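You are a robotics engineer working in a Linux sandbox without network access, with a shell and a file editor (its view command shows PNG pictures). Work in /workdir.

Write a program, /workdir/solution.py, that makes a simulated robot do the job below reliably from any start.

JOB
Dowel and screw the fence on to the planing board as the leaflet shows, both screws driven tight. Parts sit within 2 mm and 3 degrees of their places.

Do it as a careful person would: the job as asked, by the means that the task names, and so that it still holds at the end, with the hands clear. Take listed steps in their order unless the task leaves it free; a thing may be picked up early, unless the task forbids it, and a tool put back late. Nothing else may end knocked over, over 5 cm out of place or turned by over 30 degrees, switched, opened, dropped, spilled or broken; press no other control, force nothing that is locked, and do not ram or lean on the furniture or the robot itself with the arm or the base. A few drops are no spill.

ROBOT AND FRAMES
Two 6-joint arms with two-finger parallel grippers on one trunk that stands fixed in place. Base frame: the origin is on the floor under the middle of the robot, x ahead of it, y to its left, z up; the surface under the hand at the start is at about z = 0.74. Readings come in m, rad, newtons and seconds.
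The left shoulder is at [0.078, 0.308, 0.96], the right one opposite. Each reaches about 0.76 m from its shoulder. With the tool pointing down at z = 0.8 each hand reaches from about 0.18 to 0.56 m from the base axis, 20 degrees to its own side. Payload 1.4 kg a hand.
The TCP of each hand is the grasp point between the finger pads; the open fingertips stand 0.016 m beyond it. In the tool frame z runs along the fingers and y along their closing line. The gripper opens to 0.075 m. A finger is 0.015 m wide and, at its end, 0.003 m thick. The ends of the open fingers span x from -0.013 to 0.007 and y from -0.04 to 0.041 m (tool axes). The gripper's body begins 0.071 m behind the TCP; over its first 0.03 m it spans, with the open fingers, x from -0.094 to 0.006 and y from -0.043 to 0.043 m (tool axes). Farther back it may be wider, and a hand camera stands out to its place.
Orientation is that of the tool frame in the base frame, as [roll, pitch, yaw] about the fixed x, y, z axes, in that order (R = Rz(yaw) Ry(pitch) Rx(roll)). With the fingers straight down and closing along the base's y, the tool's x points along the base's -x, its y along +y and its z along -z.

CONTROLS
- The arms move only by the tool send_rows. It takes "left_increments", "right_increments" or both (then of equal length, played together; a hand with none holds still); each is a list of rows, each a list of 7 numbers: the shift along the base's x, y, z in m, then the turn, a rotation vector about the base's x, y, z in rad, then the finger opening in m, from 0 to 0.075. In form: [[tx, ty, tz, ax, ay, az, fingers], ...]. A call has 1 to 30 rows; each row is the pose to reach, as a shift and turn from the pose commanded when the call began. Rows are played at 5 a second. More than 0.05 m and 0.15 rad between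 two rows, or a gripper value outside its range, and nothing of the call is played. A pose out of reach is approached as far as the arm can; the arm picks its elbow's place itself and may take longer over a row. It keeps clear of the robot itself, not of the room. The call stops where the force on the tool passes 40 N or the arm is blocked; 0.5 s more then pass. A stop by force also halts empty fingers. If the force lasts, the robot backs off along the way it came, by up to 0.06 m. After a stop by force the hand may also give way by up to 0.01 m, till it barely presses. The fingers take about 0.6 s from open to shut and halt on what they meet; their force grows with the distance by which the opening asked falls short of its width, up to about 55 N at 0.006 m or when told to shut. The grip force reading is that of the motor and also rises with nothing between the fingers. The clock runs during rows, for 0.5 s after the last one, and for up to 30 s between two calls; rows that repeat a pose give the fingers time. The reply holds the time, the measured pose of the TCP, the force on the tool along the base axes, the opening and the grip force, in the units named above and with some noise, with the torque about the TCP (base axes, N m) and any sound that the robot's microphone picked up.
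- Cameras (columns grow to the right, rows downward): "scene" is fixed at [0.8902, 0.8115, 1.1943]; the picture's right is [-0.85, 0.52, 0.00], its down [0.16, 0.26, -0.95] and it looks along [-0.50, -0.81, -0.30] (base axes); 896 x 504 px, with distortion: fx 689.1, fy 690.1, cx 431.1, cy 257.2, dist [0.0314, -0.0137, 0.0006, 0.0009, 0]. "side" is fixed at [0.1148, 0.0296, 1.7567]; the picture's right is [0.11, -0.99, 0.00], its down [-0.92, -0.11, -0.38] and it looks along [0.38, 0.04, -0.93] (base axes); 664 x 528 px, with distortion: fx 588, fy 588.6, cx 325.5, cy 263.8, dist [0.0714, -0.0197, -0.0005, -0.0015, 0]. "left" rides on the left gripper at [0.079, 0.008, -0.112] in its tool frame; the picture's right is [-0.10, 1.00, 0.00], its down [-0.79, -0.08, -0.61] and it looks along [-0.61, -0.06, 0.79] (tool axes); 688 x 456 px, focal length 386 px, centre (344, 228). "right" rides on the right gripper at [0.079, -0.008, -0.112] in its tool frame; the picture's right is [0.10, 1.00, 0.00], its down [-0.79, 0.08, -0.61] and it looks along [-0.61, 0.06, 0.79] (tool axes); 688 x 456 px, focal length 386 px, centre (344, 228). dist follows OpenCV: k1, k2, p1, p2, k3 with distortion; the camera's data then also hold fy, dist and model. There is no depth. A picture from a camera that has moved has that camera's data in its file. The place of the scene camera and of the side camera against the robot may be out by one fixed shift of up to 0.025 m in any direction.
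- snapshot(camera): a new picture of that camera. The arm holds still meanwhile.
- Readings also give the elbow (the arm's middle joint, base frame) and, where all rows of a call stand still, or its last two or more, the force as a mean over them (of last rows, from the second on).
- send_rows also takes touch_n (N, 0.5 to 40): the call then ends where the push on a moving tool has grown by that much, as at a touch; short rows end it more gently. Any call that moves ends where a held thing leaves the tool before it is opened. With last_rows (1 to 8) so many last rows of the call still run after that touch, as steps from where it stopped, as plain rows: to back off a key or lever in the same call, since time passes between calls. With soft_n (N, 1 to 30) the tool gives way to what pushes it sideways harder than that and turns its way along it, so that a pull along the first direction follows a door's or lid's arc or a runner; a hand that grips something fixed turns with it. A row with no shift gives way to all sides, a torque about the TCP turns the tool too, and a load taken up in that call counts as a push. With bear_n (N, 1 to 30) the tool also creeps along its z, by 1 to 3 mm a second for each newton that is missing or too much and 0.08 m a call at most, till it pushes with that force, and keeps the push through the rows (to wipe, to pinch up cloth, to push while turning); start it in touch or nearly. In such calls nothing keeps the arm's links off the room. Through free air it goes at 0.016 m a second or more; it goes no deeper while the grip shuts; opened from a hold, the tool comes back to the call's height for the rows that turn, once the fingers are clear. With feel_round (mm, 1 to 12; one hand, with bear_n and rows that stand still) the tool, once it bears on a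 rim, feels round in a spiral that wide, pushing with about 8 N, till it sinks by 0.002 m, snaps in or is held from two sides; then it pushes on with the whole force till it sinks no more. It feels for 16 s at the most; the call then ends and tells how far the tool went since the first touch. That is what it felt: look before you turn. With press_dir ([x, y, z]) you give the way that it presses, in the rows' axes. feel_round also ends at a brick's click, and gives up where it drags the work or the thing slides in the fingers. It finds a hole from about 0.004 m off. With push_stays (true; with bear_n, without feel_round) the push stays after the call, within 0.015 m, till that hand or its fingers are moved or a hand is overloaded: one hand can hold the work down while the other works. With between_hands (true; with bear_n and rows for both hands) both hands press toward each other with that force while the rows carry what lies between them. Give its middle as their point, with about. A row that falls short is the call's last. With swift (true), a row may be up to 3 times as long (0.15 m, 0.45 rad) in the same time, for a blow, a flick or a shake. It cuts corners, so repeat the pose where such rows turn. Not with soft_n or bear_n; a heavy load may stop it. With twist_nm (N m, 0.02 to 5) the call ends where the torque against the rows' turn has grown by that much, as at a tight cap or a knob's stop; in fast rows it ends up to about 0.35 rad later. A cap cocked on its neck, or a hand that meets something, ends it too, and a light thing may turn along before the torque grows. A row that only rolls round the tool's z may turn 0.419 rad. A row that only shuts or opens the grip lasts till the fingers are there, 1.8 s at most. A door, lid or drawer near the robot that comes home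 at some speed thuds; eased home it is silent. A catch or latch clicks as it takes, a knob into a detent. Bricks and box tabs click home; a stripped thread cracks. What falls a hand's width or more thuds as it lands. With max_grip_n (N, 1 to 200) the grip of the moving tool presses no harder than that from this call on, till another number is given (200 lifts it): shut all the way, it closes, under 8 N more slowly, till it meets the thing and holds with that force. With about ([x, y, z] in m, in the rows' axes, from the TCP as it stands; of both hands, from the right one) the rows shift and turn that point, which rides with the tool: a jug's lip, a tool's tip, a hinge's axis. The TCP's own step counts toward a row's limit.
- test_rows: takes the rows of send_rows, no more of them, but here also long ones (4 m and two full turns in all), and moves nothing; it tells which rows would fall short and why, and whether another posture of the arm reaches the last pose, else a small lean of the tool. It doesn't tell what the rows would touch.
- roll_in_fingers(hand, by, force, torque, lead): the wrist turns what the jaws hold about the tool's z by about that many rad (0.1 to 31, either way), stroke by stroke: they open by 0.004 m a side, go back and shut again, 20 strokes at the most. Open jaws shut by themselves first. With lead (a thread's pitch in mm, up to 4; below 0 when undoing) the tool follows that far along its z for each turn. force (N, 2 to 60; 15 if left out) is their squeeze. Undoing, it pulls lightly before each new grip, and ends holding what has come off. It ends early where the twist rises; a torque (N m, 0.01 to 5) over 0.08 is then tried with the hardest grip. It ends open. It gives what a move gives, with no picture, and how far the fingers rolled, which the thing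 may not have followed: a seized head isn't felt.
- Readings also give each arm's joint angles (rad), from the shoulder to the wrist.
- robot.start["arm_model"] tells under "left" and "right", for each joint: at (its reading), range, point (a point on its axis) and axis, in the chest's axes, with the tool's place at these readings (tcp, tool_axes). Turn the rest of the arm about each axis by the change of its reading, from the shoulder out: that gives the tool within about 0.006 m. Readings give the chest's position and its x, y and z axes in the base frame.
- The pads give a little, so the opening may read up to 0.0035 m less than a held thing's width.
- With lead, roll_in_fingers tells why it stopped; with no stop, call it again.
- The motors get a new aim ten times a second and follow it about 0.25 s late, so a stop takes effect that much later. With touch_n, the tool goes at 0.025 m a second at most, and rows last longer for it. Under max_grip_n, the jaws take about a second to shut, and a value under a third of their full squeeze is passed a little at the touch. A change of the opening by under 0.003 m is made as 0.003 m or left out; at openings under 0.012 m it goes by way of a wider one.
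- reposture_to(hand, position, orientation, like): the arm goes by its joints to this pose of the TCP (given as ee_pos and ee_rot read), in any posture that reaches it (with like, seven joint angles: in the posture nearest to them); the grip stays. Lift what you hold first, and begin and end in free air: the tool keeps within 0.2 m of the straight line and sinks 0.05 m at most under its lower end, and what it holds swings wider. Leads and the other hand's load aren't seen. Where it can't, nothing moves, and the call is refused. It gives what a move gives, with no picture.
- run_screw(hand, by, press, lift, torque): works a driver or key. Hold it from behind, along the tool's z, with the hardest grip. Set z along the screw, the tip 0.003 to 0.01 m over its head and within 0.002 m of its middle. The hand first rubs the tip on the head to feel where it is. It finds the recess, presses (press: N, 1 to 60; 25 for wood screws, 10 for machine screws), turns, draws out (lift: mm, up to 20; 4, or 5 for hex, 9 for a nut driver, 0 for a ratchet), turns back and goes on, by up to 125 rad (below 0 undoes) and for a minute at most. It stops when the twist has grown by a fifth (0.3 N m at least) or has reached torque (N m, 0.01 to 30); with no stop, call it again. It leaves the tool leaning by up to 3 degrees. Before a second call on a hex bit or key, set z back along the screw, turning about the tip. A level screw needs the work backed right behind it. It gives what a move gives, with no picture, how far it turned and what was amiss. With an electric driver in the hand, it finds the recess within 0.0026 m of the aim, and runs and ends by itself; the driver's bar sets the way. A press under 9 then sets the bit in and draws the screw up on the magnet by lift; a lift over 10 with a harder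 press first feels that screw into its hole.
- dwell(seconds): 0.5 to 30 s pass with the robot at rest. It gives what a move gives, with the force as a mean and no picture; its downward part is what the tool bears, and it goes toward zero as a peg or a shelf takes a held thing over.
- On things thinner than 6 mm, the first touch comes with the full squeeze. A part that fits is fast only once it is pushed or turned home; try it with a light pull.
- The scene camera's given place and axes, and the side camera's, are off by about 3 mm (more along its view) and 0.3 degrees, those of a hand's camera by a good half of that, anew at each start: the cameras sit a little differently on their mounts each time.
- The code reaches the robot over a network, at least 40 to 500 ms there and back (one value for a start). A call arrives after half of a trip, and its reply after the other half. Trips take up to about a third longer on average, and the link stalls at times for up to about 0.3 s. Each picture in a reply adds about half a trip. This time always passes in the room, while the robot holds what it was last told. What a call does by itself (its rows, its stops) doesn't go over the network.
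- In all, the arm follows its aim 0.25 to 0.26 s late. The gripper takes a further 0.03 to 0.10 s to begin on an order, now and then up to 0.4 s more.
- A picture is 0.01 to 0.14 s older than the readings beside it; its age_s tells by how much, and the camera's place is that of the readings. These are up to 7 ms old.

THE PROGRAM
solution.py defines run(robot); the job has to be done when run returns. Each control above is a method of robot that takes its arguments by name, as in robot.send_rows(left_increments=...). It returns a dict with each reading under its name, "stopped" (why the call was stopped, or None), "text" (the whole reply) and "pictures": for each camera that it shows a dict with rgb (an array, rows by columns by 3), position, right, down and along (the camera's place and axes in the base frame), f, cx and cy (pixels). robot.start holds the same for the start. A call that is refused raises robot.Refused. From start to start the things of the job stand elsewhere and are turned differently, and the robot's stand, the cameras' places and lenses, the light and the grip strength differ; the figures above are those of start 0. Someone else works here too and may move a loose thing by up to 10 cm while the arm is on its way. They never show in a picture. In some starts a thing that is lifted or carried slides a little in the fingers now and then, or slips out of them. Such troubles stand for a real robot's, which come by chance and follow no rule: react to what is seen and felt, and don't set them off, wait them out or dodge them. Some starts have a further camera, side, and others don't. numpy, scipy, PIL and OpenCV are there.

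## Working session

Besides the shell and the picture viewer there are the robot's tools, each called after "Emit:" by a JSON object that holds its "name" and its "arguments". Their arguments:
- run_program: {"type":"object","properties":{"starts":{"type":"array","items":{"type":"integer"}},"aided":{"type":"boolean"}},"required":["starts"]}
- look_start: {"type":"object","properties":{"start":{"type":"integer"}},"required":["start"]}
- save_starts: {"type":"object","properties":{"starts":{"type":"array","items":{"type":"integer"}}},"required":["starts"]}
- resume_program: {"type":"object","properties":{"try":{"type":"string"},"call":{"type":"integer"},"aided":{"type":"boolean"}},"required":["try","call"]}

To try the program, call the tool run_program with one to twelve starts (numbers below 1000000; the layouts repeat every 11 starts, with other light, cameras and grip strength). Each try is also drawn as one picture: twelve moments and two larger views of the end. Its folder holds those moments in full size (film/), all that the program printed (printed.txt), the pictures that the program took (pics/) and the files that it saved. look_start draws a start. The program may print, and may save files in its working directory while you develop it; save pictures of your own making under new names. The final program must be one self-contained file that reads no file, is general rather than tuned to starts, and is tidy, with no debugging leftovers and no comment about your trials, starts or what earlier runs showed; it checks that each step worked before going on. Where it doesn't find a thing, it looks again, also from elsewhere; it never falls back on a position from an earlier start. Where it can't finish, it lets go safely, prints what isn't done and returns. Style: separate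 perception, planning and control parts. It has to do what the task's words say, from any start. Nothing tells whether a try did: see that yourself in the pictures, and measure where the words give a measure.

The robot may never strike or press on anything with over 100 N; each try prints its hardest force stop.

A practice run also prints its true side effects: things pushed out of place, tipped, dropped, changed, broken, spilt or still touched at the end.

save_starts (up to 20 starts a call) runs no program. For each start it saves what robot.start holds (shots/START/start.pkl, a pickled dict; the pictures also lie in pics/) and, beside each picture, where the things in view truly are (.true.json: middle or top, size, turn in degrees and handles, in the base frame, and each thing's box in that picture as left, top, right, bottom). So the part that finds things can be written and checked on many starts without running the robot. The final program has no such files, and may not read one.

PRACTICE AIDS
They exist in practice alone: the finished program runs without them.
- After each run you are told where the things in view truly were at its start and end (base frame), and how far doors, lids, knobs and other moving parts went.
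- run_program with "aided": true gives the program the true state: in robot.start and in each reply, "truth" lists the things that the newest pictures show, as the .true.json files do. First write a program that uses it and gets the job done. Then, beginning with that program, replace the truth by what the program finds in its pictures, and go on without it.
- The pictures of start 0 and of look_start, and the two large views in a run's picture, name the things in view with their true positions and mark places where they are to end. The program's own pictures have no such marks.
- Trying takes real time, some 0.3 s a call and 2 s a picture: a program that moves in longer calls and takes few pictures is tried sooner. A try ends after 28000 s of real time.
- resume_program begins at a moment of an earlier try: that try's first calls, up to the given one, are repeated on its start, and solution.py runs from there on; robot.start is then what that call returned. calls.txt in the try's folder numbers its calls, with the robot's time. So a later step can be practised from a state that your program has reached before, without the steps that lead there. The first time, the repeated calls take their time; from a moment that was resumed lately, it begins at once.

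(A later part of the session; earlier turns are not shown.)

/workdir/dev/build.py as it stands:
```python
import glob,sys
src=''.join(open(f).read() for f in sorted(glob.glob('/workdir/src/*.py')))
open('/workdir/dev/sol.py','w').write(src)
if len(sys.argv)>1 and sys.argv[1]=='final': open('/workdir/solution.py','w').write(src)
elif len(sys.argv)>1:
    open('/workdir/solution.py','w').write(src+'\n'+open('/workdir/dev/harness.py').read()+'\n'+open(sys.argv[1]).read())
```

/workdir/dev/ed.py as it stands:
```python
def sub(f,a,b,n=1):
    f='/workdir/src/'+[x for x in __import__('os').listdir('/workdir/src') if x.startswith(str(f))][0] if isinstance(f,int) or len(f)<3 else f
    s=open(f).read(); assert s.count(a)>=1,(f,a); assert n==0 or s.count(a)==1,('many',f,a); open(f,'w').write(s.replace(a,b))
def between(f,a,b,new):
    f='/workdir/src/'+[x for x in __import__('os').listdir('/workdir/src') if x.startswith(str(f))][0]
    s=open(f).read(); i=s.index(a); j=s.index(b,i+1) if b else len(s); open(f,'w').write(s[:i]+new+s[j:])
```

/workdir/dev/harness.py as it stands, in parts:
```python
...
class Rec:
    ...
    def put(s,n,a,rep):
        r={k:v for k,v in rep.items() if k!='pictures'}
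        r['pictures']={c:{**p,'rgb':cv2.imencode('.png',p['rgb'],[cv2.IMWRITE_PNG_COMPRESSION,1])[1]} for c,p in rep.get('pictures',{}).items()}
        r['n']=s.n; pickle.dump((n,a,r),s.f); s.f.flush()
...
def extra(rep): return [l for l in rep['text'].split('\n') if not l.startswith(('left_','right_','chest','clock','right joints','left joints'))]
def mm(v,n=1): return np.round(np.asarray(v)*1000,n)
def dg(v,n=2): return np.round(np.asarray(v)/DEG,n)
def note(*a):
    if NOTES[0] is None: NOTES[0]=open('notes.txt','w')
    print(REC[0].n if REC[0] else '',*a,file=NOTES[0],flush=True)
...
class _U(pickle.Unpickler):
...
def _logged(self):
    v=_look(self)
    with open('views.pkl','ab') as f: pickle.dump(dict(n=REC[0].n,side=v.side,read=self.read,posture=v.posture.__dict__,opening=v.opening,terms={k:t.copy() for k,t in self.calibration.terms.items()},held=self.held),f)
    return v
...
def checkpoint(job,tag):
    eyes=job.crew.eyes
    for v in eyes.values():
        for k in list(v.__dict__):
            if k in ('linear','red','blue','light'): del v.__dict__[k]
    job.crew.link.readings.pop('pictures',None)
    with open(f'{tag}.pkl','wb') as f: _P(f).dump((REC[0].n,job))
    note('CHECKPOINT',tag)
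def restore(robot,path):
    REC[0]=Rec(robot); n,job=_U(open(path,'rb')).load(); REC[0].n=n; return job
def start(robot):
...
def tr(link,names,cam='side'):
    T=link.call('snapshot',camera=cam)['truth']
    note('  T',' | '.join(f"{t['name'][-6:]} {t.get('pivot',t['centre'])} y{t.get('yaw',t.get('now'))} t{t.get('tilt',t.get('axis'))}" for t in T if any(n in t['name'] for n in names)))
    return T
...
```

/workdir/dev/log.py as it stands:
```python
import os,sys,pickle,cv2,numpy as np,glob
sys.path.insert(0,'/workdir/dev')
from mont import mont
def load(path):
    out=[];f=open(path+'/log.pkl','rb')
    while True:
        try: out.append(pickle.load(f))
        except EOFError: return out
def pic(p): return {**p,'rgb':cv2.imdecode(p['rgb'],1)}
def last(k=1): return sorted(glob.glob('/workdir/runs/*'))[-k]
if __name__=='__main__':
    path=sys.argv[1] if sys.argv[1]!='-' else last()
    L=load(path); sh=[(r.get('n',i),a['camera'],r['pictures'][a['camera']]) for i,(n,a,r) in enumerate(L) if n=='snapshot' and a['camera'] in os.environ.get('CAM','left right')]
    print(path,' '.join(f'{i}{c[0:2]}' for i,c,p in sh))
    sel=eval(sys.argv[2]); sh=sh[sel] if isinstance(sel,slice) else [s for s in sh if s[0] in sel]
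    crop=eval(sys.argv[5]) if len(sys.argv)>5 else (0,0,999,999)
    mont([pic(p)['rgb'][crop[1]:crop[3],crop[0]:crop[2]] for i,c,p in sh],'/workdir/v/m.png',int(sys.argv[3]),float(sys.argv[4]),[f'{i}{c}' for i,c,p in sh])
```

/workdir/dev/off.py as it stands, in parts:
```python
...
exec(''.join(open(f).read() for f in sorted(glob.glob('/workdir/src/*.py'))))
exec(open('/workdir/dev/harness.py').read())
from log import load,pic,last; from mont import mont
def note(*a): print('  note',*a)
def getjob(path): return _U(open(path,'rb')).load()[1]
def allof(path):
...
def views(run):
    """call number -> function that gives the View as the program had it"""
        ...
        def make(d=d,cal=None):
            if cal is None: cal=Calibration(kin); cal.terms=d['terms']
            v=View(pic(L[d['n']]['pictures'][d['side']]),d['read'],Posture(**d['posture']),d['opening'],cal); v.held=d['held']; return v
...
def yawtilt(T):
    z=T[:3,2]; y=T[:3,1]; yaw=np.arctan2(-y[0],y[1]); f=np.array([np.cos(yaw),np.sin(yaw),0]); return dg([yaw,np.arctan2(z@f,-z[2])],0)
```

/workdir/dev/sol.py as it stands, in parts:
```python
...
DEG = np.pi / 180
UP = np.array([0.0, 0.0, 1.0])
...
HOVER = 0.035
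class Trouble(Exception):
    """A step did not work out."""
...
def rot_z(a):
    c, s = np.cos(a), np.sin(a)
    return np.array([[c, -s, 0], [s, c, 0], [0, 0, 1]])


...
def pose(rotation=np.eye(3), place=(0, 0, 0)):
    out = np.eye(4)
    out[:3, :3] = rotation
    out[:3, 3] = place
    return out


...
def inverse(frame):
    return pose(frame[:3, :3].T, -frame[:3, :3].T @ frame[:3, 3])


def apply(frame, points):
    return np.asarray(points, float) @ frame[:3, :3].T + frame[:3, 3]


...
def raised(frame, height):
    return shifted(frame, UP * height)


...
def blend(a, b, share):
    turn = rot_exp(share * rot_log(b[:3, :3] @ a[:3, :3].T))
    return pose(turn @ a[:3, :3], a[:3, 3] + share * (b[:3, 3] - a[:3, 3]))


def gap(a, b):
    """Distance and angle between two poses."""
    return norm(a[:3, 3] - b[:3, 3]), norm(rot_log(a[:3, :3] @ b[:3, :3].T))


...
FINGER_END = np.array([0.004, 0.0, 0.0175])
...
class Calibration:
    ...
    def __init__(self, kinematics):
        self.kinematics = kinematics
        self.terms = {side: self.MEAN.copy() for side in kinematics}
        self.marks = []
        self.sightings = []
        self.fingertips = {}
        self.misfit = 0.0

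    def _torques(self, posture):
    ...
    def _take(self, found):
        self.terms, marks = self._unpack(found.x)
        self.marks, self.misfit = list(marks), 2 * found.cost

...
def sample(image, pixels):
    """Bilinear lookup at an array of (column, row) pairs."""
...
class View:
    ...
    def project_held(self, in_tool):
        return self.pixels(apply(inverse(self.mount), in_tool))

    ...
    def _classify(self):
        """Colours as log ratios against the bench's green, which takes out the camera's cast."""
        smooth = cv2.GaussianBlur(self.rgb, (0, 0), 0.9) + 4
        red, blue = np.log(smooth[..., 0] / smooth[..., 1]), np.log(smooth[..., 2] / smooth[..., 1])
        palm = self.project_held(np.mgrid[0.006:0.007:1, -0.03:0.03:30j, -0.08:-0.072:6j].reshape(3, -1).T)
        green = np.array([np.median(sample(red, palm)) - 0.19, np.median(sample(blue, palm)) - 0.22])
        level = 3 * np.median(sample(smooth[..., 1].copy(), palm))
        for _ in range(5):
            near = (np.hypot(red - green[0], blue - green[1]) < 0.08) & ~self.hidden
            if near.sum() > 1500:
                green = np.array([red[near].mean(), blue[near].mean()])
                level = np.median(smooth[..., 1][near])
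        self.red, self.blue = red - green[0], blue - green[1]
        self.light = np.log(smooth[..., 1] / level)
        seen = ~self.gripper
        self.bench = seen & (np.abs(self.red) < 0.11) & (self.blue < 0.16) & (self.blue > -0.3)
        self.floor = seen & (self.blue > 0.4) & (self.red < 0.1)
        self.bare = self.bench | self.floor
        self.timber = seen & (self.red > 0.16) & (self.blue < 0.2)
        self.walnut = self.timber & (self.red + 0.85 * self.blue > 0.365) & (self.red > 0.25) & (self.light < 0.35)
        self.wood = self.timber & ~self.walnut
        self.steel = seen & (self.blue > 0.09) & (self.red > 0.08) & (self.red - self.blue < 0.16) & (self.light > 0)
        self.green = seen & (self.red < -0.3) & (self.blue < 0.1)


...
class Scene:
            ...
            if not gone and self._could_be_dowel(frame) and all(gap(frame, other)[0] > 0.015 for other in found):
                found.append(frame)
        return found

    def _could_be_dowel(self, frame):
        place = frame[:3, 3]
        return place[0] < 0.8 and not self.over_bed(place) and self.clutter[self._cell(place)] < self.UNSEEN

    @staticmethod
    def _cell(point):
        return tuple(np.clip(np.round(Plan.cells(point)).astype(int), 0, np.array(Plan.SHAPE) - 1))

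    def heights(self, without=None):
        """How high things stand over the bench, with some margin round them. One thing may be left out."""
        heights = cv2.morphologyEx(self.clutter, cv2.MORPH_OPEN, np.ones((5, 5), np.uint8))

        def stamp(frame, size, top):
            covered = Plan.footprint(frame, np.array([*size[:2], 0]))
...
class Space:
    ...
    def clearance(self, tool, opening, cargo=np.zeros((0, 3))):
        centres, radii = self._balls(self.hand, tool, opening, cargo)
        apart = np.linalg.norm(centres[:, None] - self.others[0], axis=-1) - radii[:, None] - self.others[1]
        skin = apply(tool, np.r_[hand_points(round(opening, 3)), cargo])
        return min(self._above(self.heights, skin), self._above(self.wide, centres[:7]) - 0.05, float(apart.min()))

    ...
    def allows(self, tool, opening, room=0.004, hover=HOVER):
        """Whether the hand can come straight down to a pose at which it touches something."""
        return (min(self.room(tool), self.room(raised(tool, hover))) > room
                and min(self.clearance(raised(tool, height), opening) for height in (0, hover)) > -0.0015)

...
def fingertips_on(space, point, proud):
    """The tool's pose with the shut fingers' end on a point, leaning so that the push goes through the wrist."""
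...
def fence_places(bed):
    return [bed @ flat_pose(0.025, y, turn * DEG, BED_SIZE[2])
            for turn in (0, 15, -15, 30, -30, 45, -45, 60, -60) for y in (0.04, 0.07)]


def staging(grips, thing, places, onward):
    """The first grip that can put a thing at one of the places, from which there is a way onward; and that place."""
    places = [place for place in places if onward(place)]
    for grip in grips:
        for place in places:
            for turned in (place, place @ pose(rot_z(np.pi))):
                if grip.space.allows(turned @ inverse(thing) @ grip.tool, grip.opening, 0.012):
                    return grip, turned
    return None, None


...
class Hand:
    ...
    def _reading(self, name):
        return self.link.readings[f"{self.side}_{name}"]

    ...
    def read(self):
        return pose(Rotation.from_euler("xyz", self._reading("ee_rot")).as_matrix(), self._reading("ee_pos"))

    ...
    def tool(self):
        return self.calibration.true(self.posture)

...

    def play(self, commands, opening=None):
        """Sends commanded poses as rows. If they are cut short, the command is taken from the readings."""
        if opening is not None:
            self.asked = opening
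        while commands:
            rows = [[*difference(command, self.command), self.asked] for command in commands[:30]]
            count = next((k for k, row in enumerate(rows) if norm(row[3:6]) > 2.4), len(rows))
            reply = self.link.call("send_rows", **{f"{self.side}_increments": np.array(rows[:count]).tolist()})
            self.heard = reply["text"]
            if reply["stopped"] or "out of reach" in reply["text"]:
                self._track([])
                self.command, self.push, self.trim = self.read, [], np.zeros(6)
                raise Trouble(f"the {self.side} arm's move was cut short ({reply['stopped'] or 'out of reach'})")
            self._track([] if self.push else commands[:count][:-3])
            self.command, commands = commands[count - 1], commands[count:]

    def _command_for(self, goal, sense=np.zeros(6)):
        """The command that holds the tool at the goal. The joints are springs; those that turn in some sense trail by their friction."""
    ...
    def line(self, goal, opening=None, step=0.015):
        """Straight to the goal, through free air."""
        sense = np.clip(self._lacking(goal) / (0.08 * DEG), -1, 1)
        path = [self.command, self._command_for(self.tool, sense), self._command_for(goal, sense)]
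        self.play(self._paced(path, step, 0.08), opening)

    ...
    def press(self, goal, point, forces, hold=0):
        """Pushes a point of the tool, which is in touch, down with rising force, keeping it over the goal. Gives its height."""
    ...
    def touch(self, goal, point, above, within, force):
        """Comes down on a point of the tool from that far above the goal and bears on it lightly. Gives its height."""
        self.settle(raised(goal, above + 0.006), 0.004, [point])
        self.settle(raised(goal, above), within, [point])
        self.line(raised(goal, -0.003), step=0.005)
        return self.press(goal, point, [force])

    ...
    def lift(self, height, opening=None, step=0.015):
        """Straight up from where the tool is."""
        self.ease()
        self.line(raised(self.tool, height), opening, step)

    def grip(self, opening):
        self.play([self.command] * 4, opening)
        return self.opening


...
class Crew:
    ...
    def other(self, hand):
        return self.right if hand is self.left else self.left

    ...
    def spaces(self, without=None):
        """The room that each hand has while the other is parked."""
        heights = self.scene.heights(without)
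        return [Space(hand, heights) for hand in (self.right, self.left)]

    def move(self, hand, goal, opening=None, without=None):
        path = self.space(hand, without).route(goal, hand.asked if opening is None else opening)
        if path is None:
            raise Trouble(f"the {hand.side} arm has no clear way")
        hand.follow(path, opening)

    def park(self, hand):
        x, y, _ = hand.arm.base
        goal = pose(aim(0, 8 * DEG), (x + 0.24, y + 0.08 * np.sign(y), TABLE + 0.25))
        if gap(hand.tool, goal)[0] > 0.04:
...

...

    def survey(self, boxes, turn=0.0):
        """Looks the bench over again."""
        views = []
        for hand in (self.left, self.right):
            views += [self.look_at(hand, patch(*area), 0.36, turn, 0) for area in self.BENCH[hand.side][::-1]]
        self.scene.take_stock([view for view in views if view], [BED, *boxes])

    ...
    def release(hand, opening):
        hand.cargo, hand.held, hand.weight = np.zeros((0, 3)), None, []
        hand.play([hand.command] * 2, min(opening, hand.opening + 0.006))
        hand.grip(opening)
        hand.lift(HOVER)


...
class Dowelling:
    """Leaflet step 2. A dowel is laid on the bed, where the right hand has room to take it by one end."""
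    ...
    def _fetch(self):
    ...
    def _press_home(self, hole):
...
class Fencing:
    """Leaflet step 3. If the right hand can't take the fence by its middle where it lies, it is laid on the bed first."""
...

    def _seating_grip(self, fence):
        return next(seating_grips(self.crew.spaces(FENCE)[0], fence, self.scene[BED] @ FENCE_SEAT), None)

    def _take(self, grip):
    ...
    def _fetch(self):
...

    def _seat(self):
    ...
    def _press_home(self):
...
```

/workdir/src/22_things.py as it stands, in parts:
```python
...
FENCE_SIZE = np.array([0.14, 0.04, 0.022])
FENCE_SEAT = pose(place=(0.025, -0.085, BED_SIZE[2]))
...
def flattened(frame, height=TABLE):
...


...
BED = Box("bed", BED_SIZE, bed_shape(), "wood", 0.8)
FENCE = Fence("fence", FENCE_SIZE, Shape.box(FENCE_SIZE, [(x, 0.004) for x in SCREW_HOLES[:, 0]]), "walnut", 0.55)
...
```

View /workdir/v/m.png

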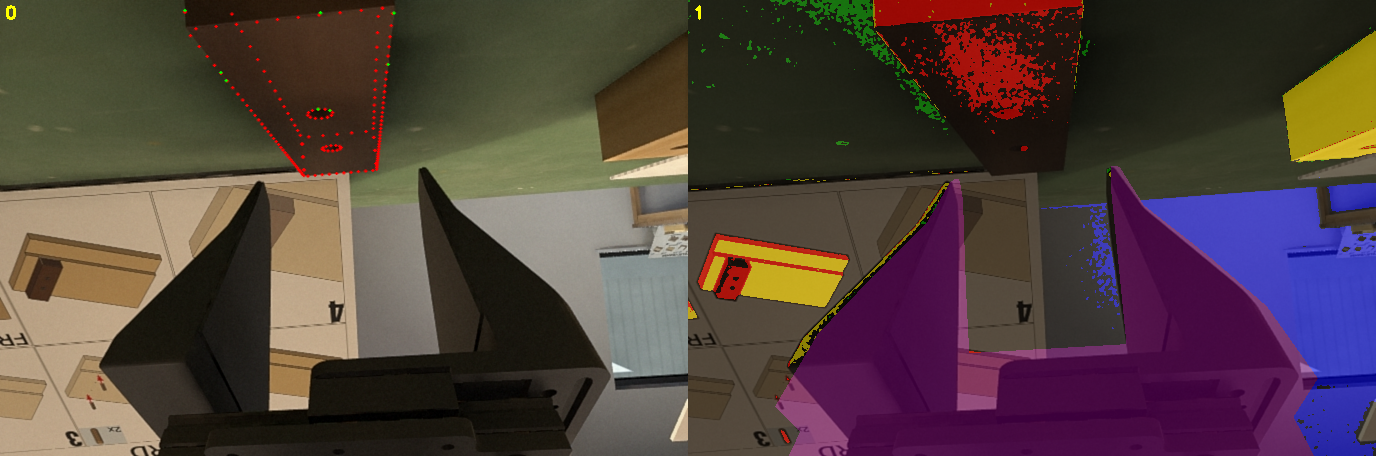

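```bash
cd /workdir; cat > /tmp/a.py <<'E'
exec(open('/workdir/dev/off.py').read())
for run in ('022_start0','031_start0','032_start0'):
    V=views('/workdir/runs/'+run)
    for n in V:
        v=V[n]()
        smooth = cv2.GaussianBlur(v.rgb, (0, 0), 0.9) + 4
        red, blue = np.log(smooth[..., 0] / smooth[..., 1]), np.log(smooth[..., 2] / smooth[..., 1])
        g=np.array([(red-v.red).mean(),(blue-v.blue).mean()])
        palm = v.project_held(np.mgrid[0.006:0.007:1, -0.03:0.03:30j, -0.08:-0.072:6j].reshape(3, -1).T)
        g0 = np.array([np.median(sample(red, palm)) - 0.19, np.median(sample(blue, palm)) - 0.22])
        lev=np.exp(np.log(smooth[...,1])-v.light).mean()
        print(run[:3],n,v.side,yawtilt(v.tool),np.round(g0,2),np.round(g,2),round(lev),v.bench.sum())
print(np.round([np.median(red[20:80,440:560]),np.median(blue[20:80,440:560]),np.median(smooth[20:80,440:560,1])],2),np.round([np.median(red[120:160,20:200]),np.median(blue[120:160,20:200]),np.median(smooth[120:160,20:200,1])],2))
E
python3 /tmp/a.py
```

```text
022 2 left [ 0. -1.] [-0.07 -0.36] [-0.04 -0.39] 141 113807
022 4 right [ 0. -1.] [-0.05 -0.33] [-0.02 -0.34] 108 121449
022 7 right [24.  5.] [-0.04 -0.35] [-0.02 -0.34] 95 123191
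022 9 right [11. 25.] [-0.05 -0.33] [-0.03 -0.34] 110 84060
022 11 right [20. 25.] [-0.05 -0.33] [-0.02 -0.35] 108 70678
022 13 right [107. -25.] [-0.04 -0.36] [-0.03 -0.34] 107 67285
022 15 right [ 3. 25.] [-0.06 -0.3 ] [-0.02 -0.35] 101 73574
022 17 right [-72. -25.] [-0.07 -0.29] [-0.01 -0.35] 104 26891
022 20 left [-23.   5.] [-0.07 -0.34] [-0.04 -0.38] 91 112330
022 22 left [-68.  54.] [-0.16 -0.22] [-0.16 -0.22] 70 14860
022 24 left [-84.   6.] [-0.06 -0.37] [-0.04 -0.39] 88 88756
022 26 left [6. 5.] [-0.07 -0.36] [-0.04 -0.39] 92 122161
022 28 left [-18.  25.] [-0.07 -0.49] [-0.04 -0.4 ] 101 67923
022 30 left [-77.   5.] [-0.08 -0.35] [-0.04 -0.39] 98 89277
022 32 left [-47.  30.] [-0.01 -0.57] [-0.01 -0.57] 90 21364
022 51 right [17. -5.] [-0.05 -0.33] [-0.02 -0.35] 88 79075
022 61 right [105. -31.] [-0.05 -0.35] [ 0.   -0.34] 103 114787
022 64 right [105. -32.] [-0.04 -0.35] [ 0.   -0.34] 103 65379
022 86 right [105. -31.] [-0.04 -0.36] [ 0.01 -0.35] 91 44413
031 133 right [46. 40.] [ 0.04 -0.55] [ 0.04 -0.55] 93 704
031 151 right [32. 15.] [-0.04 -0.37] [-0.01 -0.35] 97 74482
031 163 right [109. -32.] [-0.04 -0.38] [-0.01 -0.35] 87 151241
031 166 right [110. -32.] [-0.03 -0.37] [-0.01 -0.35] 85 155108
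031 186 right [ 5. 14.] [-0.01 -0.42] [-0.02 -0.35] 103 74756
032 243 left [ 2. 48.] [-0.06 -0.58] [-0.06 -0.58] 74 2594
[-0.06 -0.37 77.76] [-0.04 -0.38 91.63]
```

```bash
cd /workdir; cat > /tmp/p.py <<'E'
exec(open('/workdir/dev/ed.py').read())
between(20,"        palm = self.project_held(np.mgrid","        self.red, self.blue = red - green[0]",'''        palm = self.project_held(np.mgrid[0.006:0.007:1, -0.03:0.03:30j, -0.08:-0.072:6j].reshape(3, -1).T)
        guess = (np.array([np.median(sample(red, palm)) - 0.17, np.median(sample(blue, palm)) - 0.23]),
                 3 * np.median(sample(smooth[..., 1].copy(), palm)))
        green, level = self.calibration.bench_colours.get(self.side, guess)
        for _ in range(5):
            near = (np.hypot(red - green[0], blue - green[1]) < 0.08) & ~self.hidden
            if near.sum() > 1500:
                green = np.array([red[near].mean(), blue[near].mean()])
                level = np.median(smooth[..., 1][near])
        if near.sum() > 40000 and self.tool[2, 2] < -0.95:
            self.calibration.bench_colours.setdefault(self.side, (green, level))
''')
sub(10,"        self.fingertips = {}\n","        self.fingertips = {}\n        self.bench_colours = {}\n")
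sub('/workdir/dev/harness.py',"REC[0].n=n; return job","REC[0].n=n; _fix(job); return job\ndef _fix(job):\n    c=job.crew.calibration\n    if not hasattr(c,'bench_colours'): c.bench_colours={'left':(np.array([-.04,-.39]),95),'right':(np.array([-.02,-.345]),100)}\n    return job")
sub('/workdir/dev/harness.py',"held=self.held),f)","held=self.held,bench=dict(self.calibration.bench_colours)),f)")
sub('/workdir/dev/off.py',"cal.terms=d['terms']","cal.terms=d['terms']; cal.bench_colours=dict(d.get('bench',{}))")
sub('/workdir/dev/off.py',"return _U(open(path,'rb')).load()[1]","return _fix(_U(open(path,'rb')).load()[1])")
E
python3 /tmp/p.py
cat > dev/e12.py <<'E'
@guarded
def run(robot):
    job=restore(robot,'/workdir/runs/031_start0/dowel1.pkl'); crew=job.crew; scene=crew.scene; hand=crew.right
    Dowelling(crew)._press_home(1); tr(crew.link,['dowel','bed'],'scene')
    F=Fencing(crew)
    if F._seating_grip(scene[FENCE]) is None:
        F._fetch(); tr(crew.link,['fence','bed'],'scene'); checkpoint(job,'fetched')
    F._take(F._seating_grip(scene[FENCE])); tr(crew.link,['fence','bed'],'scene'); checkpoint(job,'taken')
    F._seat(); tr(crew.link,['fence','bed','dowel'],'scene'); checkpoint(job,'seated')
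    F._press_home(); checkpoint(job,'fence')
E
python3 dev/build.py dev/e12.py
```

```text
(no output)
```

Emit:
{"name": "resume_program", "arguments": {"try": "031_start0", "call": 240, "aided": true}}

```text
start 0: the program ran to its end; ended at 502 s after 78 calls; force stops 0; side effects: none; picture: runs/033_start0/film.png
truly, at the start (base frame, m): rebated birch bed middle [0.449, -0.182, 0.752], turned 95.0 degrees; walnut fence middle [0.638, 0.02, 0.751], turned -179.0 degrees; wooden dowel middle [0.609, -0.084, 0.744], turned 139.0 degrees; wooden dowel middle [0.605, 0.083, 0.744], turned 42.0 degrees; wood screw middle [0.443, 0.083, 0.763], turned 11.0 degrees; wood screw middle [0.473, 0.088, 0.763], turned 11.0 degrees; walnut peg middle [0.405, 0.321, 0.765], turned 90.0 degrees; walnut peg middle [0.405, 0.289, 0.765], turned 90.0 degrees; walnut peg middle [0.405, 0.257, 0.765], turned 90.0 degrees; peg block middle [0.405, 0.273, 0.751], turned -90.0 degrees; electric cross screwdriver middle [0.567, -0.371, 0.899], turned 0.0 degrees; walnut peg middle [0.405, 0.225, 0.765], turned 90.0 degrees; way bar (green end pushed in: it drives in; red: o middle [0.567, -0.376, 0.848], slid to 0.005 (shut -0.005, open 0.005); electric cross screwdriver shaft middle [0.567, -0.37, 0.795], turned to 0.0 degrees (shut 0.0, open 360.0); cross screwdriver middle [0.651, -0.37, 0.841], turned 0.0 degrees; tool block middle [0.61, -0.37, 0.775], turned 0.0 degrees
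truly, at the end (base frame, m): rebated birch bed middle [0.448, -0.18, 0.752], turned 96.0 degrees; walnut fence middle [0.635, 0.022, 0.751], turned -178.0 degrees; wooden dowel middle [0.534, -0.256, 0.763], turned 84.0 degrees; wooden dowel middle [0.429, -0.267, 0.763], turned 104.0 degrees; wood screw middle [0.443, 0.083, 0.763], turned 11.0 degrees; wood screw middle [0.473, 0.088, 0.763], turned 11.0 degrees; slotted stile middle [0.525, 0.16, 0.756], turned 1.0 degrees; screw stand middle [0.429, 0.079, 0.756], turned 11.0 degrees; tenoned rail middle [0.585, 0.228, 0.756], turned -89.0 degrees; electric cross screwdriver middle [0.567, -0.371, 0.899], turned 0.0 degrees; tenoned rail middle [0.585, 0.297, 0.756], turned -91.0 degrees; planing board leaflet middle [0.857, -0.189, 0.873], turned -93.0 degrees; way bar (green end pushed in: it drives in; red: o middle [0.567, -0.376, 0.848], slid to 0.005 (shut -0.005, open 0.005); walnut peg middle [0.405, 0.225, 0.765], turned 90.0 degrees; electric cross screwdriver shaft middle [0.567, -0.37, 0.795], turned to 0.0 degrees (shut 0.0, open 360.0); walnut peg middle [0.405, 0.257, 0.765], turned 90.0 degrees
truly, parts that move: way bar (green end pushed in: it drives in; red: o slides from -5 (shut) to 5 (open) mm: 5 at the start, 5 to 5 on the way, 5 at the end; electric cross screwdriver shaft turns from 0 (shut) to 360 (open) degrees: 0 at the start, 0 to 0 on the way, 0 at the end
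FAILED Trouble("the left arm's move was cut short (stopped in row 5 (left hand): the held thing left the tool; the commanded pose is now the measured one)")
```

```bash
cd /workdir; cat $(ls -d runs/* | tail -1)/notes.txt | tail -60
```

```text
242 bed 69 73 [-2.2  4.3  0.6] [ 0.21 -0.01  0.65]
260 home 9.5 0.6 [-0.8 -0.2  5.1]
275 home 4.6 -0.7 [-3.1  0.3 -0.7]
287 shove cut ['stops so far: 1', 'stopped in row 6 (right hand): the arm was blocked (hand on something outside); the commanded pose is now the measured one']
289 home 0.5 -1.7 [-2.3 -0.2 -1.7]
302 shove cut ['stops so far: 2', 'stopped in row 6 (right hand): the arm was blocked (hand on something outside); the commanded pose is now the measured one']
304 home -1.0 -2.1 [-3.4 -0.9 -2.1]
308   T ch bed [0.448, -0.18, 0.752] y96.0 t180 |  dowel [0.534, -0.256, 0.763] y84.0 t0 |  dowel [0.429, -0.267, 0.763] y104.0 t0
311 fence left 1.4 106 115 [-0.7  0.   0. ]
316 take left height 1.8 width 39.6
318  1888, in _fetch
    self._take(grip)
    ~~~~~~~~~~^^^^^^
  File "solution.py", line 1882, in _take
    crew.take(grip, scene[FENCE], box_skin(FENCE_SIZE))
    ~~~~~~~~~^^^^^^^^^^^^^^^^^^^^^^^^^^^^^^^^^^^^^^^^^^
  File "solution.py", line 1704, in take
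    hand.lift(HOVER)
    ~~~~~~~~~^^^^^^^
  File "solution.py", line 1563, in lift
    self.line(raised(self.tool, height), opening, step)
    ~~~~~~~~~^^^^^^^^^^^^^^^^^^^^^^^^^^^^^^^^^^^^^^^^^^
  File "solution.py", line 1497, in line
    self.play(self._paced(path, step, 0.08), opening)
    ~~~~~~~~~^^^^^^^^^^^^^^^^^^^^^^^^^^^^^^^^^^^^^^^^
  File "solution.py", line 1462, in play
    raise Trouble(f"the {self.side} arm's move was cut short ({reply['stopped'] or 'out of reach'})")
<run_path>.Trouble: the left arm's move was cut short (stopped in row 5 (left hand): the held thing left the tool; the commanded pose is now the measured one)
```

```bash
cd /workdir; cat > /tmp/a.py <<'E'
exec(open('/workdir/dev/off.py').read())
L=load('/workdir/runs/033_start0')
for n,a,r in L:
    if r['n']>=311: print(r['n'],n,len(a.get('left_increments',[])),r['left_ee_pos'],r['left_ee_rot'],r['left_grip_width'],r['left_grasp_force'],r['left_ft_force'],extra(r))
E
python3 /tmp/a.py; ls runs/033_start0/film | tail -5
```

```text
07_478s.png
08_478s.png
09_480s.png
10_480s.png
11_502s.pngTraceback (most recent call last):
  File "/tmp/a.py", line 4, in <module>
    if r['n']>=311: print(r['n'],n,len(a.get('left_increments',[])),r['left_ee_pos'],r['left_ee_rot'],r['left_grip_width'],r['left_grasp_force'],r['left_ft_force'],extra(r))
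                                                                    ~^^^^^^^^^^^^^^^
KeyError: 'left_ee_pos'
```

View /workdir/runs/033_start0/film.png

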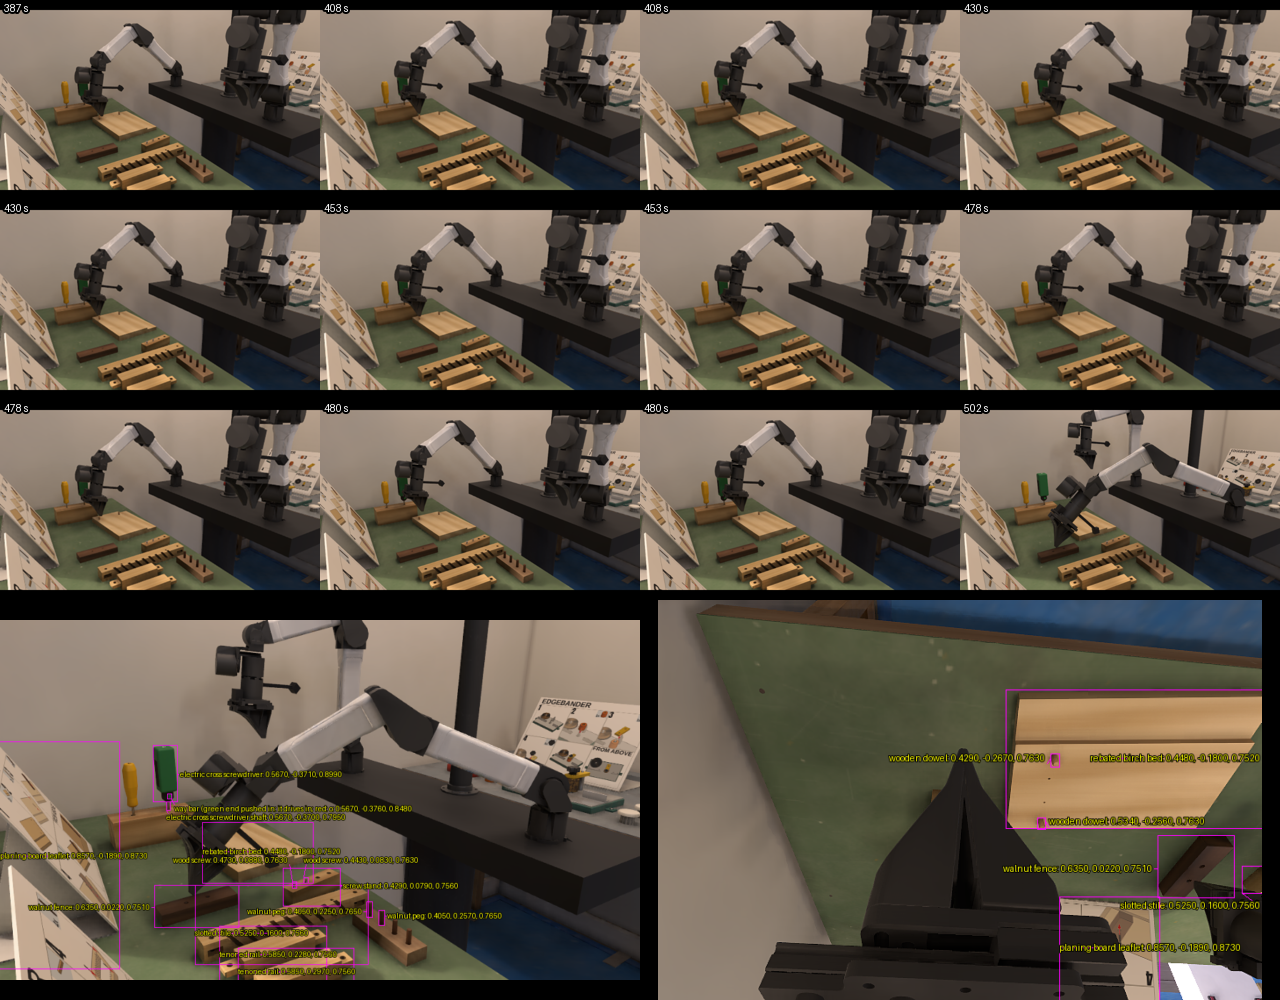

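```bash
cd /workdir; cat > /tmp/a.py <<'E'
exec(open('/workdir/dev/off.py').read())
L=load('/workdir/runs/033_start0')
for n,a,r in L:
    if r['n']>=311 and 'left_ee_pos' in r: print(r['n'],n,len(a.get('left_increments',[])),r['left_ee_pos'],r['left_ee_rot'],r['left_grip_width'],r['left_grasp_force'],r['left_ft_force'],extra(r))
print(np.array(L[-1][1]['left_increments']))
E
python3 /tmp/a.py
```

```text
312 send_rows 4 [0.6309, 0.0158, 0.7708] [-3.088, 0.845, -3.11] 0.0583 0.0 [-3.8, 1.5, 1.0] ['stops so far: 2']
313 send_rows 2 [0.6317, 0.0179, 0.7649] [-3.098, 0.843, -3.122] 0.0583 0.1 [-2.9, 1.2, 0.7] ['stops so far: 2']
314 send_rows 4 [0.6328, 0.0166, 0.7608] [-3.088, 0.855, -3.101] 0.0583 0.4 [-0.4, -1.3, 2.2] ['stops so far: 2']
315 send_rows 2 [0.6326, 0.017, 0.7603] [-3.089, 0.853, -3.108] 0.0583 0.1 [-2.7, 2.8, 2.5] ['stops so far: 2']
316 send_rows 4 [0.6326, 0.0168, 0.7607] [-3.091, 0.856, -3.108] 0.0396 55.3 [-0.5, 0.2, 2.8] ['stops so far: 2']
317 send_rows 2 [0.6343, 0.0167, 0.762] [-3.091, 0.859, -3.103] 0.0396 55.4 [0.0, -0.9, 0.4] ['stops so far: 2']
318 send_rows 5 [0.6351, 0.0195, 0.7928] [-3.092, 0.854, -3.1] 0.0 42.3 [-0.1, -0.3, -0.1] ['stops so far: 2', 'stopped in row 5 (left hand): the held thing left the tool; the commanded pose is now the measured one']
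[[ 0.0028  0.0017  0.0037  0.0002 -0.0034  0.0042  0.    ]
 [ 0.0041  0.0027  0.0152  0.0003 -0.0051  0.0061  0.    ]
 [ 0.0041  0.003   0.0293  0.0002 -0.0052  0.0061  0.    ]
 [ 0.0041  0.0032  0.0385  0.0002 -0.0053  0.0061  0.    ]
 [ 0.0041  0.0032  0.0406  0.0002 -0.0053  0.0061  0.    ]]
```

```bash
cd /workdir; cat > /tmp/p.py <<'E'
exec(open('/workdir/dev/ed.py').read())
sub(40,'''                self.command, self.push, self.trim = self.read, [], np.zeros(6)
''','''                self.command, self.push, self.trim = self.read, [], np.zeros(6)
                if "left the tool" in reply["text"]:
                    self.unload()
''')
sub(40,'''    def grip(self, opening):''','''    def unload(self):
        self.held, self.cargo, self.weight = None, np.zeros((0, 3)), []

    def grip(self, opening):''')
sub(45,'''        hand.cargo, hand.held, hand.weight = np.zeros((0, 3)), None, []
''','''        hand.unload()
''')
sub(45,'''    @staticmethod
    def release(''','''    def free(self, places):
        """After a mishap: takes both hands off the work, and sets what they still hold down at one of the places."""
        for hand in (self.right, self.left):
            if hand.held is not None and hand.opening < 0.002:
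                hand.unload()
            if self.space(hand).clearance(hand.tool, hand.opening, hand.cargo) < 0.015:
                hand.lift(HOVER)
            if hand.held is not None:
                self.park(self.other(hand))
                space = self.space(hand)
                opening = min(0.075, hand.opening + 0.018)
                fitting = (place for place in both_ways(places) if space.allows(place @ inverse(hand.held), opening))
                self.put(hand, next(fitting, flattened(hand.tool @ hand.held, places[0][2, 3])), opening)

    @staticmethod
    def release(''')
between(30,"def staging(",None,'''def both_ways(places):
    return [place @ pose(rot_z(turn)) for place in places for turn in (0, np.pi)]


def staging(grips, thing, places, onward):
    """The first grip that can put a thing at one of the places, from which there is a way onward; and that place."""
    places = both_ways([place for place in places if onward(place)])
    for grip in grips:
        for place in places:
            if grip.space.allows(place @ inverse(thing) @ grip.tool, grip.opening, 0.012):
                return grip, place
    return None, None
''')
sub(50,'''    def _seating_grip(self, fence):''','''    def recover(self, attempt):
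        self.crew.free(fence_places(self.scene[BED]))
        self.crew.survey([FENCE], attempt)

    def _seating_grip(self, fence):''')
sub(45,'''    def survey(self, boxes, turn=0.0):
        """Looks the bench over again."""
        views = []
''','''    def survey(self, boxes, attempt):
        """Looks the bench over again, each time from another side."""
        views, turn = [], (0, 35, -35)[attempt % 3] * DEG
''')
E
python3 /tmp/p.py
cat >> dev/harness.py <<'E'
def persist(step,recover,n=4):
    for k in range(n):
        try: return step()
        except Trouble as t:
            note('TROUBLE',t); recover(k)
    raise Trouble('gave up')
E
cat > dev/e12.py <<'E'
@guarded
def run(robot):
    job=restore(robot,'/workdir/runs/031_start0/dowel1.pkl'); crew=job.crew; scene=crew.scene; hand=crew.right
    Dowelling(crew)._press_home(1); tr(crew.link,['dowel','bed'],'scene'); checkpoint(job,'dowel1')
    F=Fencing(crew)
    def a():
        if F._seating_grip(scene[FENCE]) is None:
            F._fetch(); tr(crew.link,['fence','bed'],'scene'); checkpoint(job,'fetched')
        F._take(F._seating_grip(scene[FENCE])); tr(crew.link,['fence','bed'],'scene'); checkpoint(job,'taken')
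    persist(a,F.recover)
    F._seat(); tr(crew.link,['fence','bed','dowel'],'scene'); checkpoint(job,'seated')
    F._press_home(); checkpoint(job,'fence')
E
python3 dev/build.py dev/e12.py
```

```text
(no output)
```

Emit:
{"name": "resume_program", "arguments": {"try": "031_start0", "call": 240, "aided": true}}

```text
start 0: the program ran to its end; ended at 793 s after 260 calls; force stops 0; side effects: none; picture: runs/034_start0/film.png
truly, at the start (base frame, m): rebated birch bed middle [0.449, -0.182, 0.752], turned 95.0 degrees; walnut fence middle [0.638, 0.02, 0.751], turned -179.0 degrees; wooden dowel middle [0.609, -0.084, 0.744], turned 139.0 degrees; wooden dowel middle [0.605, 0.083, 0.744], turned 42.0 degrees; wood screw middle [0.443, 0.083, 0.763], turned 11.0 degrees; wood screw middle [0.473, 0.088, 0.763], turned 11.0 degrees; walnut peg middle [0.405, 0.321, 0.765], turned 90.0 degrees; walnut peg middle [0.405, 0.289, 0.765], turned 90.0 degrees; walnut peg middle [0.405, 0.257, 0.765], turned 90.0 degrees; peg block middle [0.405, 0.273, 0.751], turned -90.0 degrees; electric cross screwdriver middle [0.567, -0.371, 0.899], turned 0.0 degrees; walnut peg middle [0.405, 0.225, 0.765], turned 90.0 degrees; way bar (green end pushed in: it drives in; red: o middle [0.567, -0.376, 0.848], slid to 0.005 (shut -0.005, open 0.005); electric cross screwdriver shaft middle [0.567, -0.37, 0.795], turned to 0.0 degrees (shut 0.0, open 360.0); cross screwdriver middle [0.651, -0.37, 0.841], turned 0.0 degrees; tool block middle [0.61, -0.37, 0.775], turned 0.0 degrees
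truly, at the end (base frame, m): rebated birch bed middle [0.449, -0.185, 0.752], turned 95.0 degrees; walnut fence middle [0.481, -0.267, 0.78], turned -175.0 degrees; wooden dowel middle [0.428, -0.272, 0.763], turned 80.0 degrees; wood screw middle [0.443, 0.083, 0.763], turned 11.0 degrees; wood screw middle [0.473, 0.088, 0.763], turned 11.0 degrees; electric cross screwdriver shaft middle [0.567, -0.37, 0.795], turned to 0.0 degrees (shut 0.0, open 360.0); way bar (green end pushed in: it drives in; red: o middle [0.567, -0.376, 0.848], slid to 0.005 (shut -0.005, open 0.005); tool block middle [0.61, -0.37, 0.775], turned 0.0 degrees; electric cross screwdriver middle [0.567, -0.371, 0.899], turned 0.0 degrees; cross screwdriver middle [0.651, -0.37, 0.841], turned 0.0 degrees; walnut peg middle [0.405, 0.321, 0.765], turned 90.0 degrees; walnut peg middle [0.405, 0.289, 0.765], turned 90.0 degrees; walnut peg middle [0.405, 0.257, 0.765], turned 90.0 degrees; peg block middle [0.405, 0.273, 0.751], turned -90.0 degrees; walnut peg middle [0.405, 0.225, 0.765], turned 90.0 degrees; planing board leaflet middle [0.857, -0.189, 0.873], turned -93.0 degrees
truly, parts that move: way bar (green end pushed in: it drives in; red: o slides from -5 (shut) to 5 (open) mm: 5 at the start, 5 to 5 on the way, 5 at the end; electric cross screwdriver shaft turns from 0 (shut) to 360 (open) degrees: 0 at the start, 0 to 0 on the way, 0 at the end
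```

```bash
cd /workdir; cat $(ls -d runs/* | tail -1)/notes.txt | tail -60
```

```text
242 bed 69 73 [-2.2  4.3  0.6] [ 0.21 -0.01  0.65]
254 home 8.1 -17.3 [-10.2   3.5 -14.2]
277 home -14.7 -14.8 [ -1.3  -2.4 -14.8]
296 home -14.6 -14.3 [ -5.4  -2.1 -14.3]
312 home -14.3 -14.3 [ -7.6  -2.8 -14.3]
316   T ch bed [0.448, -0.185, 0.752] y94.0 t180 |  dowel [0.532, -0.264, 0.769] y87.0 t0 |  dowel [0.426, -0.271, 0.763] y81.0 t0
316 CHECKPOINT dowel1
319 fence left 1.4 104 108 [-0.7 -0.3  0. ]
325 take left height 2.8 width 39.6
332 put 1.6
340   T ch bed [0.448, -0.185, 0.752] y94.0 t180 |  fence [0.465, -0.137, 0.775] y-174.0 t0
340 CHECKPOINT fetched
342 fence right 0.0 107 109 [-0.5  0.5  0. ]
351 take right height 0.0 width 39.6
353   T ch bed [0.448, -0.185, 0.752] y94.0 t180 |  fence [0.463, -0.139, 0.807] y-174.0 t1
353 CHECKPOINT taken
362 held fence 60 66 [-0.8  0.  -1.9] [ 0.04 -0.15  0.28]
362 bed 49 49 [ 3.5 -6.   0.7] [-0.03 -0.03 -1.43]
367 surface 5.3 [[ 4.2  0.3  4.5]
 [ 4.2 -0.   6.1]]
371 off [ 0.6 -0.3 -2.7] [ 0.6 -0.3 -2.6]
375 peck 0 [-3.2 -4.5 -6.5 -8.1] [-2.8 -4.  -5.5 -6.9]
380   T ch bed [0.449, -0.185, 0.752] y95.0 t180 |  fence [0.481, -0.268, 0.786] y-175.0 t0 |  dowel [0.428, -0.272, 0.763] y79.0 t0
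380 CHECKPOINT seated
391 home 0 20 10.8 [ 9.4 12. ] [-1.4 -0.1  9.4]
394   T ch bed [0.449, -0.185, 0.752] y95.0 t180 |  fence [0.481, -0.268, 0.785] y-175.0 t0
406 home 1 20 10.7 [ 9.4 10.4] [-0.4 -0.2 10.4]
409   T ch bed [0.449, -0.185, 0.752] y95.0 t180 |  fence [0.481, -0.267, 0.784] y-175.0 t0
421 home 0 30 9.7 [ 7.8 10.4] [-0.6 -0.2  7.8]
424   T ch bed [0.449, -0.185, 0.752] y95.0 t180 |  fence [0.481, -0.268, 0.783] y-175.0 t0
436 home 1 30 8.9 [7.8 8.2] [-0.3  0.6  8.2]
439   T ch bed [0.449, -0.185, 0.752] y95.0 t180 |  fence [0.481, -0.267, 0.782] y-175.0 t0
450 home 0 30 7.7 [6.3 8.2] [-1.9  0.3  6.3]
453   T ch bed [0.449, -0.185, 0.752] y95.0 t180 |  fence [0.481, -0.268, 0.781] y-175.0 t0
465 home 1 30 7.6 [6.3 6.8] [-0.   0.7  6.8]
468   T ch bed [0.449, -0.185, 0.752] y95.0 t180 |  fence [0.481, -0.267, 0.781] y-175.0 t0
480 home 0 33 6.6 [5.4 6.8] [-1.5 -0.8  5.4]
483   T ch bed [0.449, -0.185, 0.752] y95.0 t180 |  fence [0.481, -0.268, 0.78] y-175.0 t0
495 shove cut ['stops so far: 1', 'stopped in row 6 (right hand): the arm was blocked (hand on something outside); the commanded pose is now the measured one']
497 home 1 33 6.5 [5.4 4.9] [ 0.7 -0.6  4.9]
500   T ch bed [0.449, -0.185, 0.752] y95.0 t180 |  fence [0.481, -0.267, 0.78] y-175.0 t0
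500 CHECKPOINT fence
```

```bash
cd /workdir; cat > /tmp/p.py <<'E'
exec(open('/workdir/dev/ed.py').read())
sub(40,"    def play(self, commands, opening=None):","    def play(self, commands, opening=None, **options):")
sub(40,'''np.array(rows[:count]).tolist()})''','''np.array(rows[:count]).tolist()}, **options)''')
E
python3 /tmp/p.py
cat > dev/e13.py <<'E'
def shove2(self, goal, point, force, hold):
    light = self.push = [(UP * 3, point)]
    back = self._command_for(goal)
    self.push = [(UP * force, point)]
    firm = self._command_for(goal)
    d,a=gap(self.command, firm)
    count = int(np.ceil(d / 0.14))
    rows = [blend(self.command, firm, (k+1) / count) for k in range(count)] + [firm]*hold + [blend(firm, back, (k+1) / count) for k in range(count)] + [back]
    self.push = light
    note('lead',mm(d),dg(a),len(rows))
    try:
        self.play(rows, swift=True)
        note('ok',extra({"text": self.heard}))
    except Trouble:
        note("shove cut", extra({"text": self.heard}), self._reading('ft_force'))
        self.line(goal)
    return self.press(goal, point, [3])
@guarded
def run(robot):
    job=restore(robot,'/workdir/runs/034_start0/fence.pkl'); crew=job.crew; scene=crew.scene; hand=crew.right
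    tr(crew.link,['fence','bed','dowel'],'scene')
    goal = fingertips_on(crew.spaces()[0], apply(scene[BED] @ FENCE_SEAT, UP * FENCE_SIZE[2]), 0.015)
    crew.move(hand, raised(goal, 0.025), 0); h=.006
    for force,hold in ((36,1),(44,1),(52,1),(52,2),(60,1)):
        t = hand.touch(raised(goal, h - 0.001), FINGER_END, 0.006, 0.002, 3) + h - 0.001
        base=max(0,t-.003)
        h = shove2(hand,raised(goal, base), FINGER_END, force, hold) + base
        note("home", force, mm(t), mm(h), mm(apply(hand.tool, FINGER_END) - apply(goal, FINGER_END)))
        hand.lift(0.015)
        tr(crew.link, ["fence", "bed"], "scene")
E
python3 dev/build.py dev/e13.py
```

```text
(no output)
```

Emit:
{"name": "resume_program", "arguments": {"try": "034_start0", "call": 500, "aided": true}}

```text
start 0: the program ran to its end; ended at 873 s after 59 calls; force stops 4, the hardest at 51 N; side effects: none; picture: runs/035_start0/film.png
truly, at the start (base frame, m): rebated birch bed middle [0.449, -0.182, 0.752], turned 95.0 degrees; walnut fence middle [0.638, 0.02, 0.751], turned -179.0 degrees; wooden dowel middle [0.609, -0.084, 0.744], turned 139.0 degrees; wooden dowel middle [0.605, 0.083, 0.744], turned 42.0 degrees; wood screw middle [0.443, 0.083, 0.763], turned 11.0 degrees; wood screw middle [0.473, 0.088, 0.763], turned 11.0 degrees; walnut peg middle [0.405, 0.321, 0.765], turned 90.0 degrees; walnut peg middle [0.405, 0.289, 0.765], turned 90.0 degrees; walnut peg middle [0.405, 0.257, 0.765], turned 90.0 degrees; peg block middle [0.405, 0.273, 0.751], turned -90.0 degrees; electric cross screwdriver middle [0.567, -0.371, 0.899], turned 0.0 degrees; walnut peg middle [0.405, 0.225, 0.765], turned 90.0 degrees; way bar (green end pushed in: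 it drives in; red: o middle [0.567, -0.376, 0.848], slid to 0.005 (shut -0.005, open 0.005); electric cross screwdriver shaft middle [0.567, -0.37, 0.795], turned to 0.0 degrees (shut 0.0, open 360.0); cross screwdriver middle [0.651, -0.37, 0.841], turned 0.0 degrees; tool block middle [0.61, -0.37, 0.775], turned 0.0 degrees
truly, at the end (base frame, m): rebated birch bed middle [0.449, -0.185, 0.752], turned 95.0 degrees; walnut fence middle [0.482, -0.267, 0.777], turned -175.0 degrees; wooden dowel middle [0.429, -0.272, 0.763], turned 88.0 degrees; wood screw middle [0.443, 0.083, 0.763], turned 11.0 degrees; wood screw middle [0.473, 0.088, 0.763], turned 11.0 degrees; electric cross screwdriver shaft middle [0.567, -0.37, 0.795], turned to 0.0 degrees (shut 0.0, open 360.0); way bar (green end pushed in: it drives in; red: o middle [0.567, -0.376, 0.848], slid to 0.005 (shut -0.005, open 0.005); electric cross screwdriver middle [0.567, -0.371, 0.899], turned 0.0 degrees; tool block middle [0.61, -0.37, 0.775], turned 0.0 degrees; cross screwdriver middle [0.651, -0.37, 0.841], turned 0.0 degrees; walnut peg middle [0.405, 0.321, 0.765], turned 90.0 degrees; walnut peg middle [0.405, 0.289, 0.765], turned 90.0 degrees; walnut peg middle [0.405, 0.257, 0.765], turned 90.0 degrees; peg block middle [0.405, 0.273, 0.751], turned -90.0 degrees; walnut peg middle [0.405, 0.225, 0.765], turned 90.0 degrees; screw stand middle [0.429, 0.079, 0.756], turned 11.0 degrees
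truly, parts that move: way bar (green end pushed in: it drives in; red: o slides from -5 (shut) to 5 (open) mm: 5 at the start, 5 to 5 on the way, 5 at the end; electric cross screwdriver shaft turns from 0 (shut) to 360 (open) degrees: 0 at the start, 0 to 0 on the way, 0 at the end
```

```bash
cd /workdir; cat $(ls -d runs/* | tail -1)/notes.txt | tail -60
```

```text
501   T ch bed [0.45, -0.185, 0.752] y95.0 t180 |  fence [0.482, -0.267, 0.78] y-175.0 t0 |  dowel [0.535, -0.263, 0.766] y91.0 t0 |  dowel [0.429, -0.272, 0.763] y88.0 t0
509 lead 120.0 18.24 4
510 ok ['stops so far: 2']
511 home 36 5.4 5.3 [-1.  -0.5  5.3]
514   T ch bed [0.449, -0.185, 0.752] y95.0 t180 |  fence [0.482, -0.267, 0.78] y-175.0 t0
517 lead 144.8 21.95 6
518 shove cut ['stops so far: 3, the hardest at 44 N', 'stopped in row 4 (right hand): the force on the tool passed its limit at 44 N (the readings are from after the stop); the commanded pose is now the measured one'] [-0.2, 0.3, 1.1]
520 home 44 5.3 4.7 [ 2.2 -0.1  4.7]
523   T ch bed [0.449, -0.185, 0.752] y95.0 t180 |  fence [0.482, -0.267, 0.78] y-175.0 t0
531 lead 169.2 25.45 6
532 shove cut ['stops so far: 4, the hardest at 51 N', 'stopped in row 3 (right hand): the force on the tool passed its limit at 51 N (the readings are from after the stop); the commanded pose is now the measured one'] [-0.8, 1.4, 4.1]
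534 home 52 5.6 2.6 [-0.6 -0.1  2.6]
537   T ch bed [0.449, -0.185, 0.752] y95.0 t180 |  fence [0.482, -0.267, 0.777] y-175.0 t0
543 lead 169.0 25.41 7
544 shove cut ['stops so far: 5, the hardest at 51 N', 'stopped in row 3 (right hand): the force on the tool passed its limit at 51 N (the readings are from after the stop); the commanded pose is now the measured one'] [-1.3, 0.7, 6.0]
546 home 52 2.6 2.0 [-1.6 -0.3  2. ]
549   T ch bed [0.449, -0.185, 0.752] y95.0 t180 |  fence [0.482, -0.267, 0.777] y-175.0 t0
553 lead 191.4 28.71 6
554 shove cut ['stops so far: 6, the hardest at 51 N', 'stopped in row 3 (right hand): the force on the tool passed its limit at 51 N (the readings are from after the stop); the commanded pose is now the measured one'] [-0.2, 0.2, 0.1]
556 home 60 2.8 2.5 [-2.  -1.   2.5]
559   T ch bed [0.449, -0.185, 0.752] y95.0 t180 |  fence [0.482, -0.267, 0.777] y-175.0 t0
```

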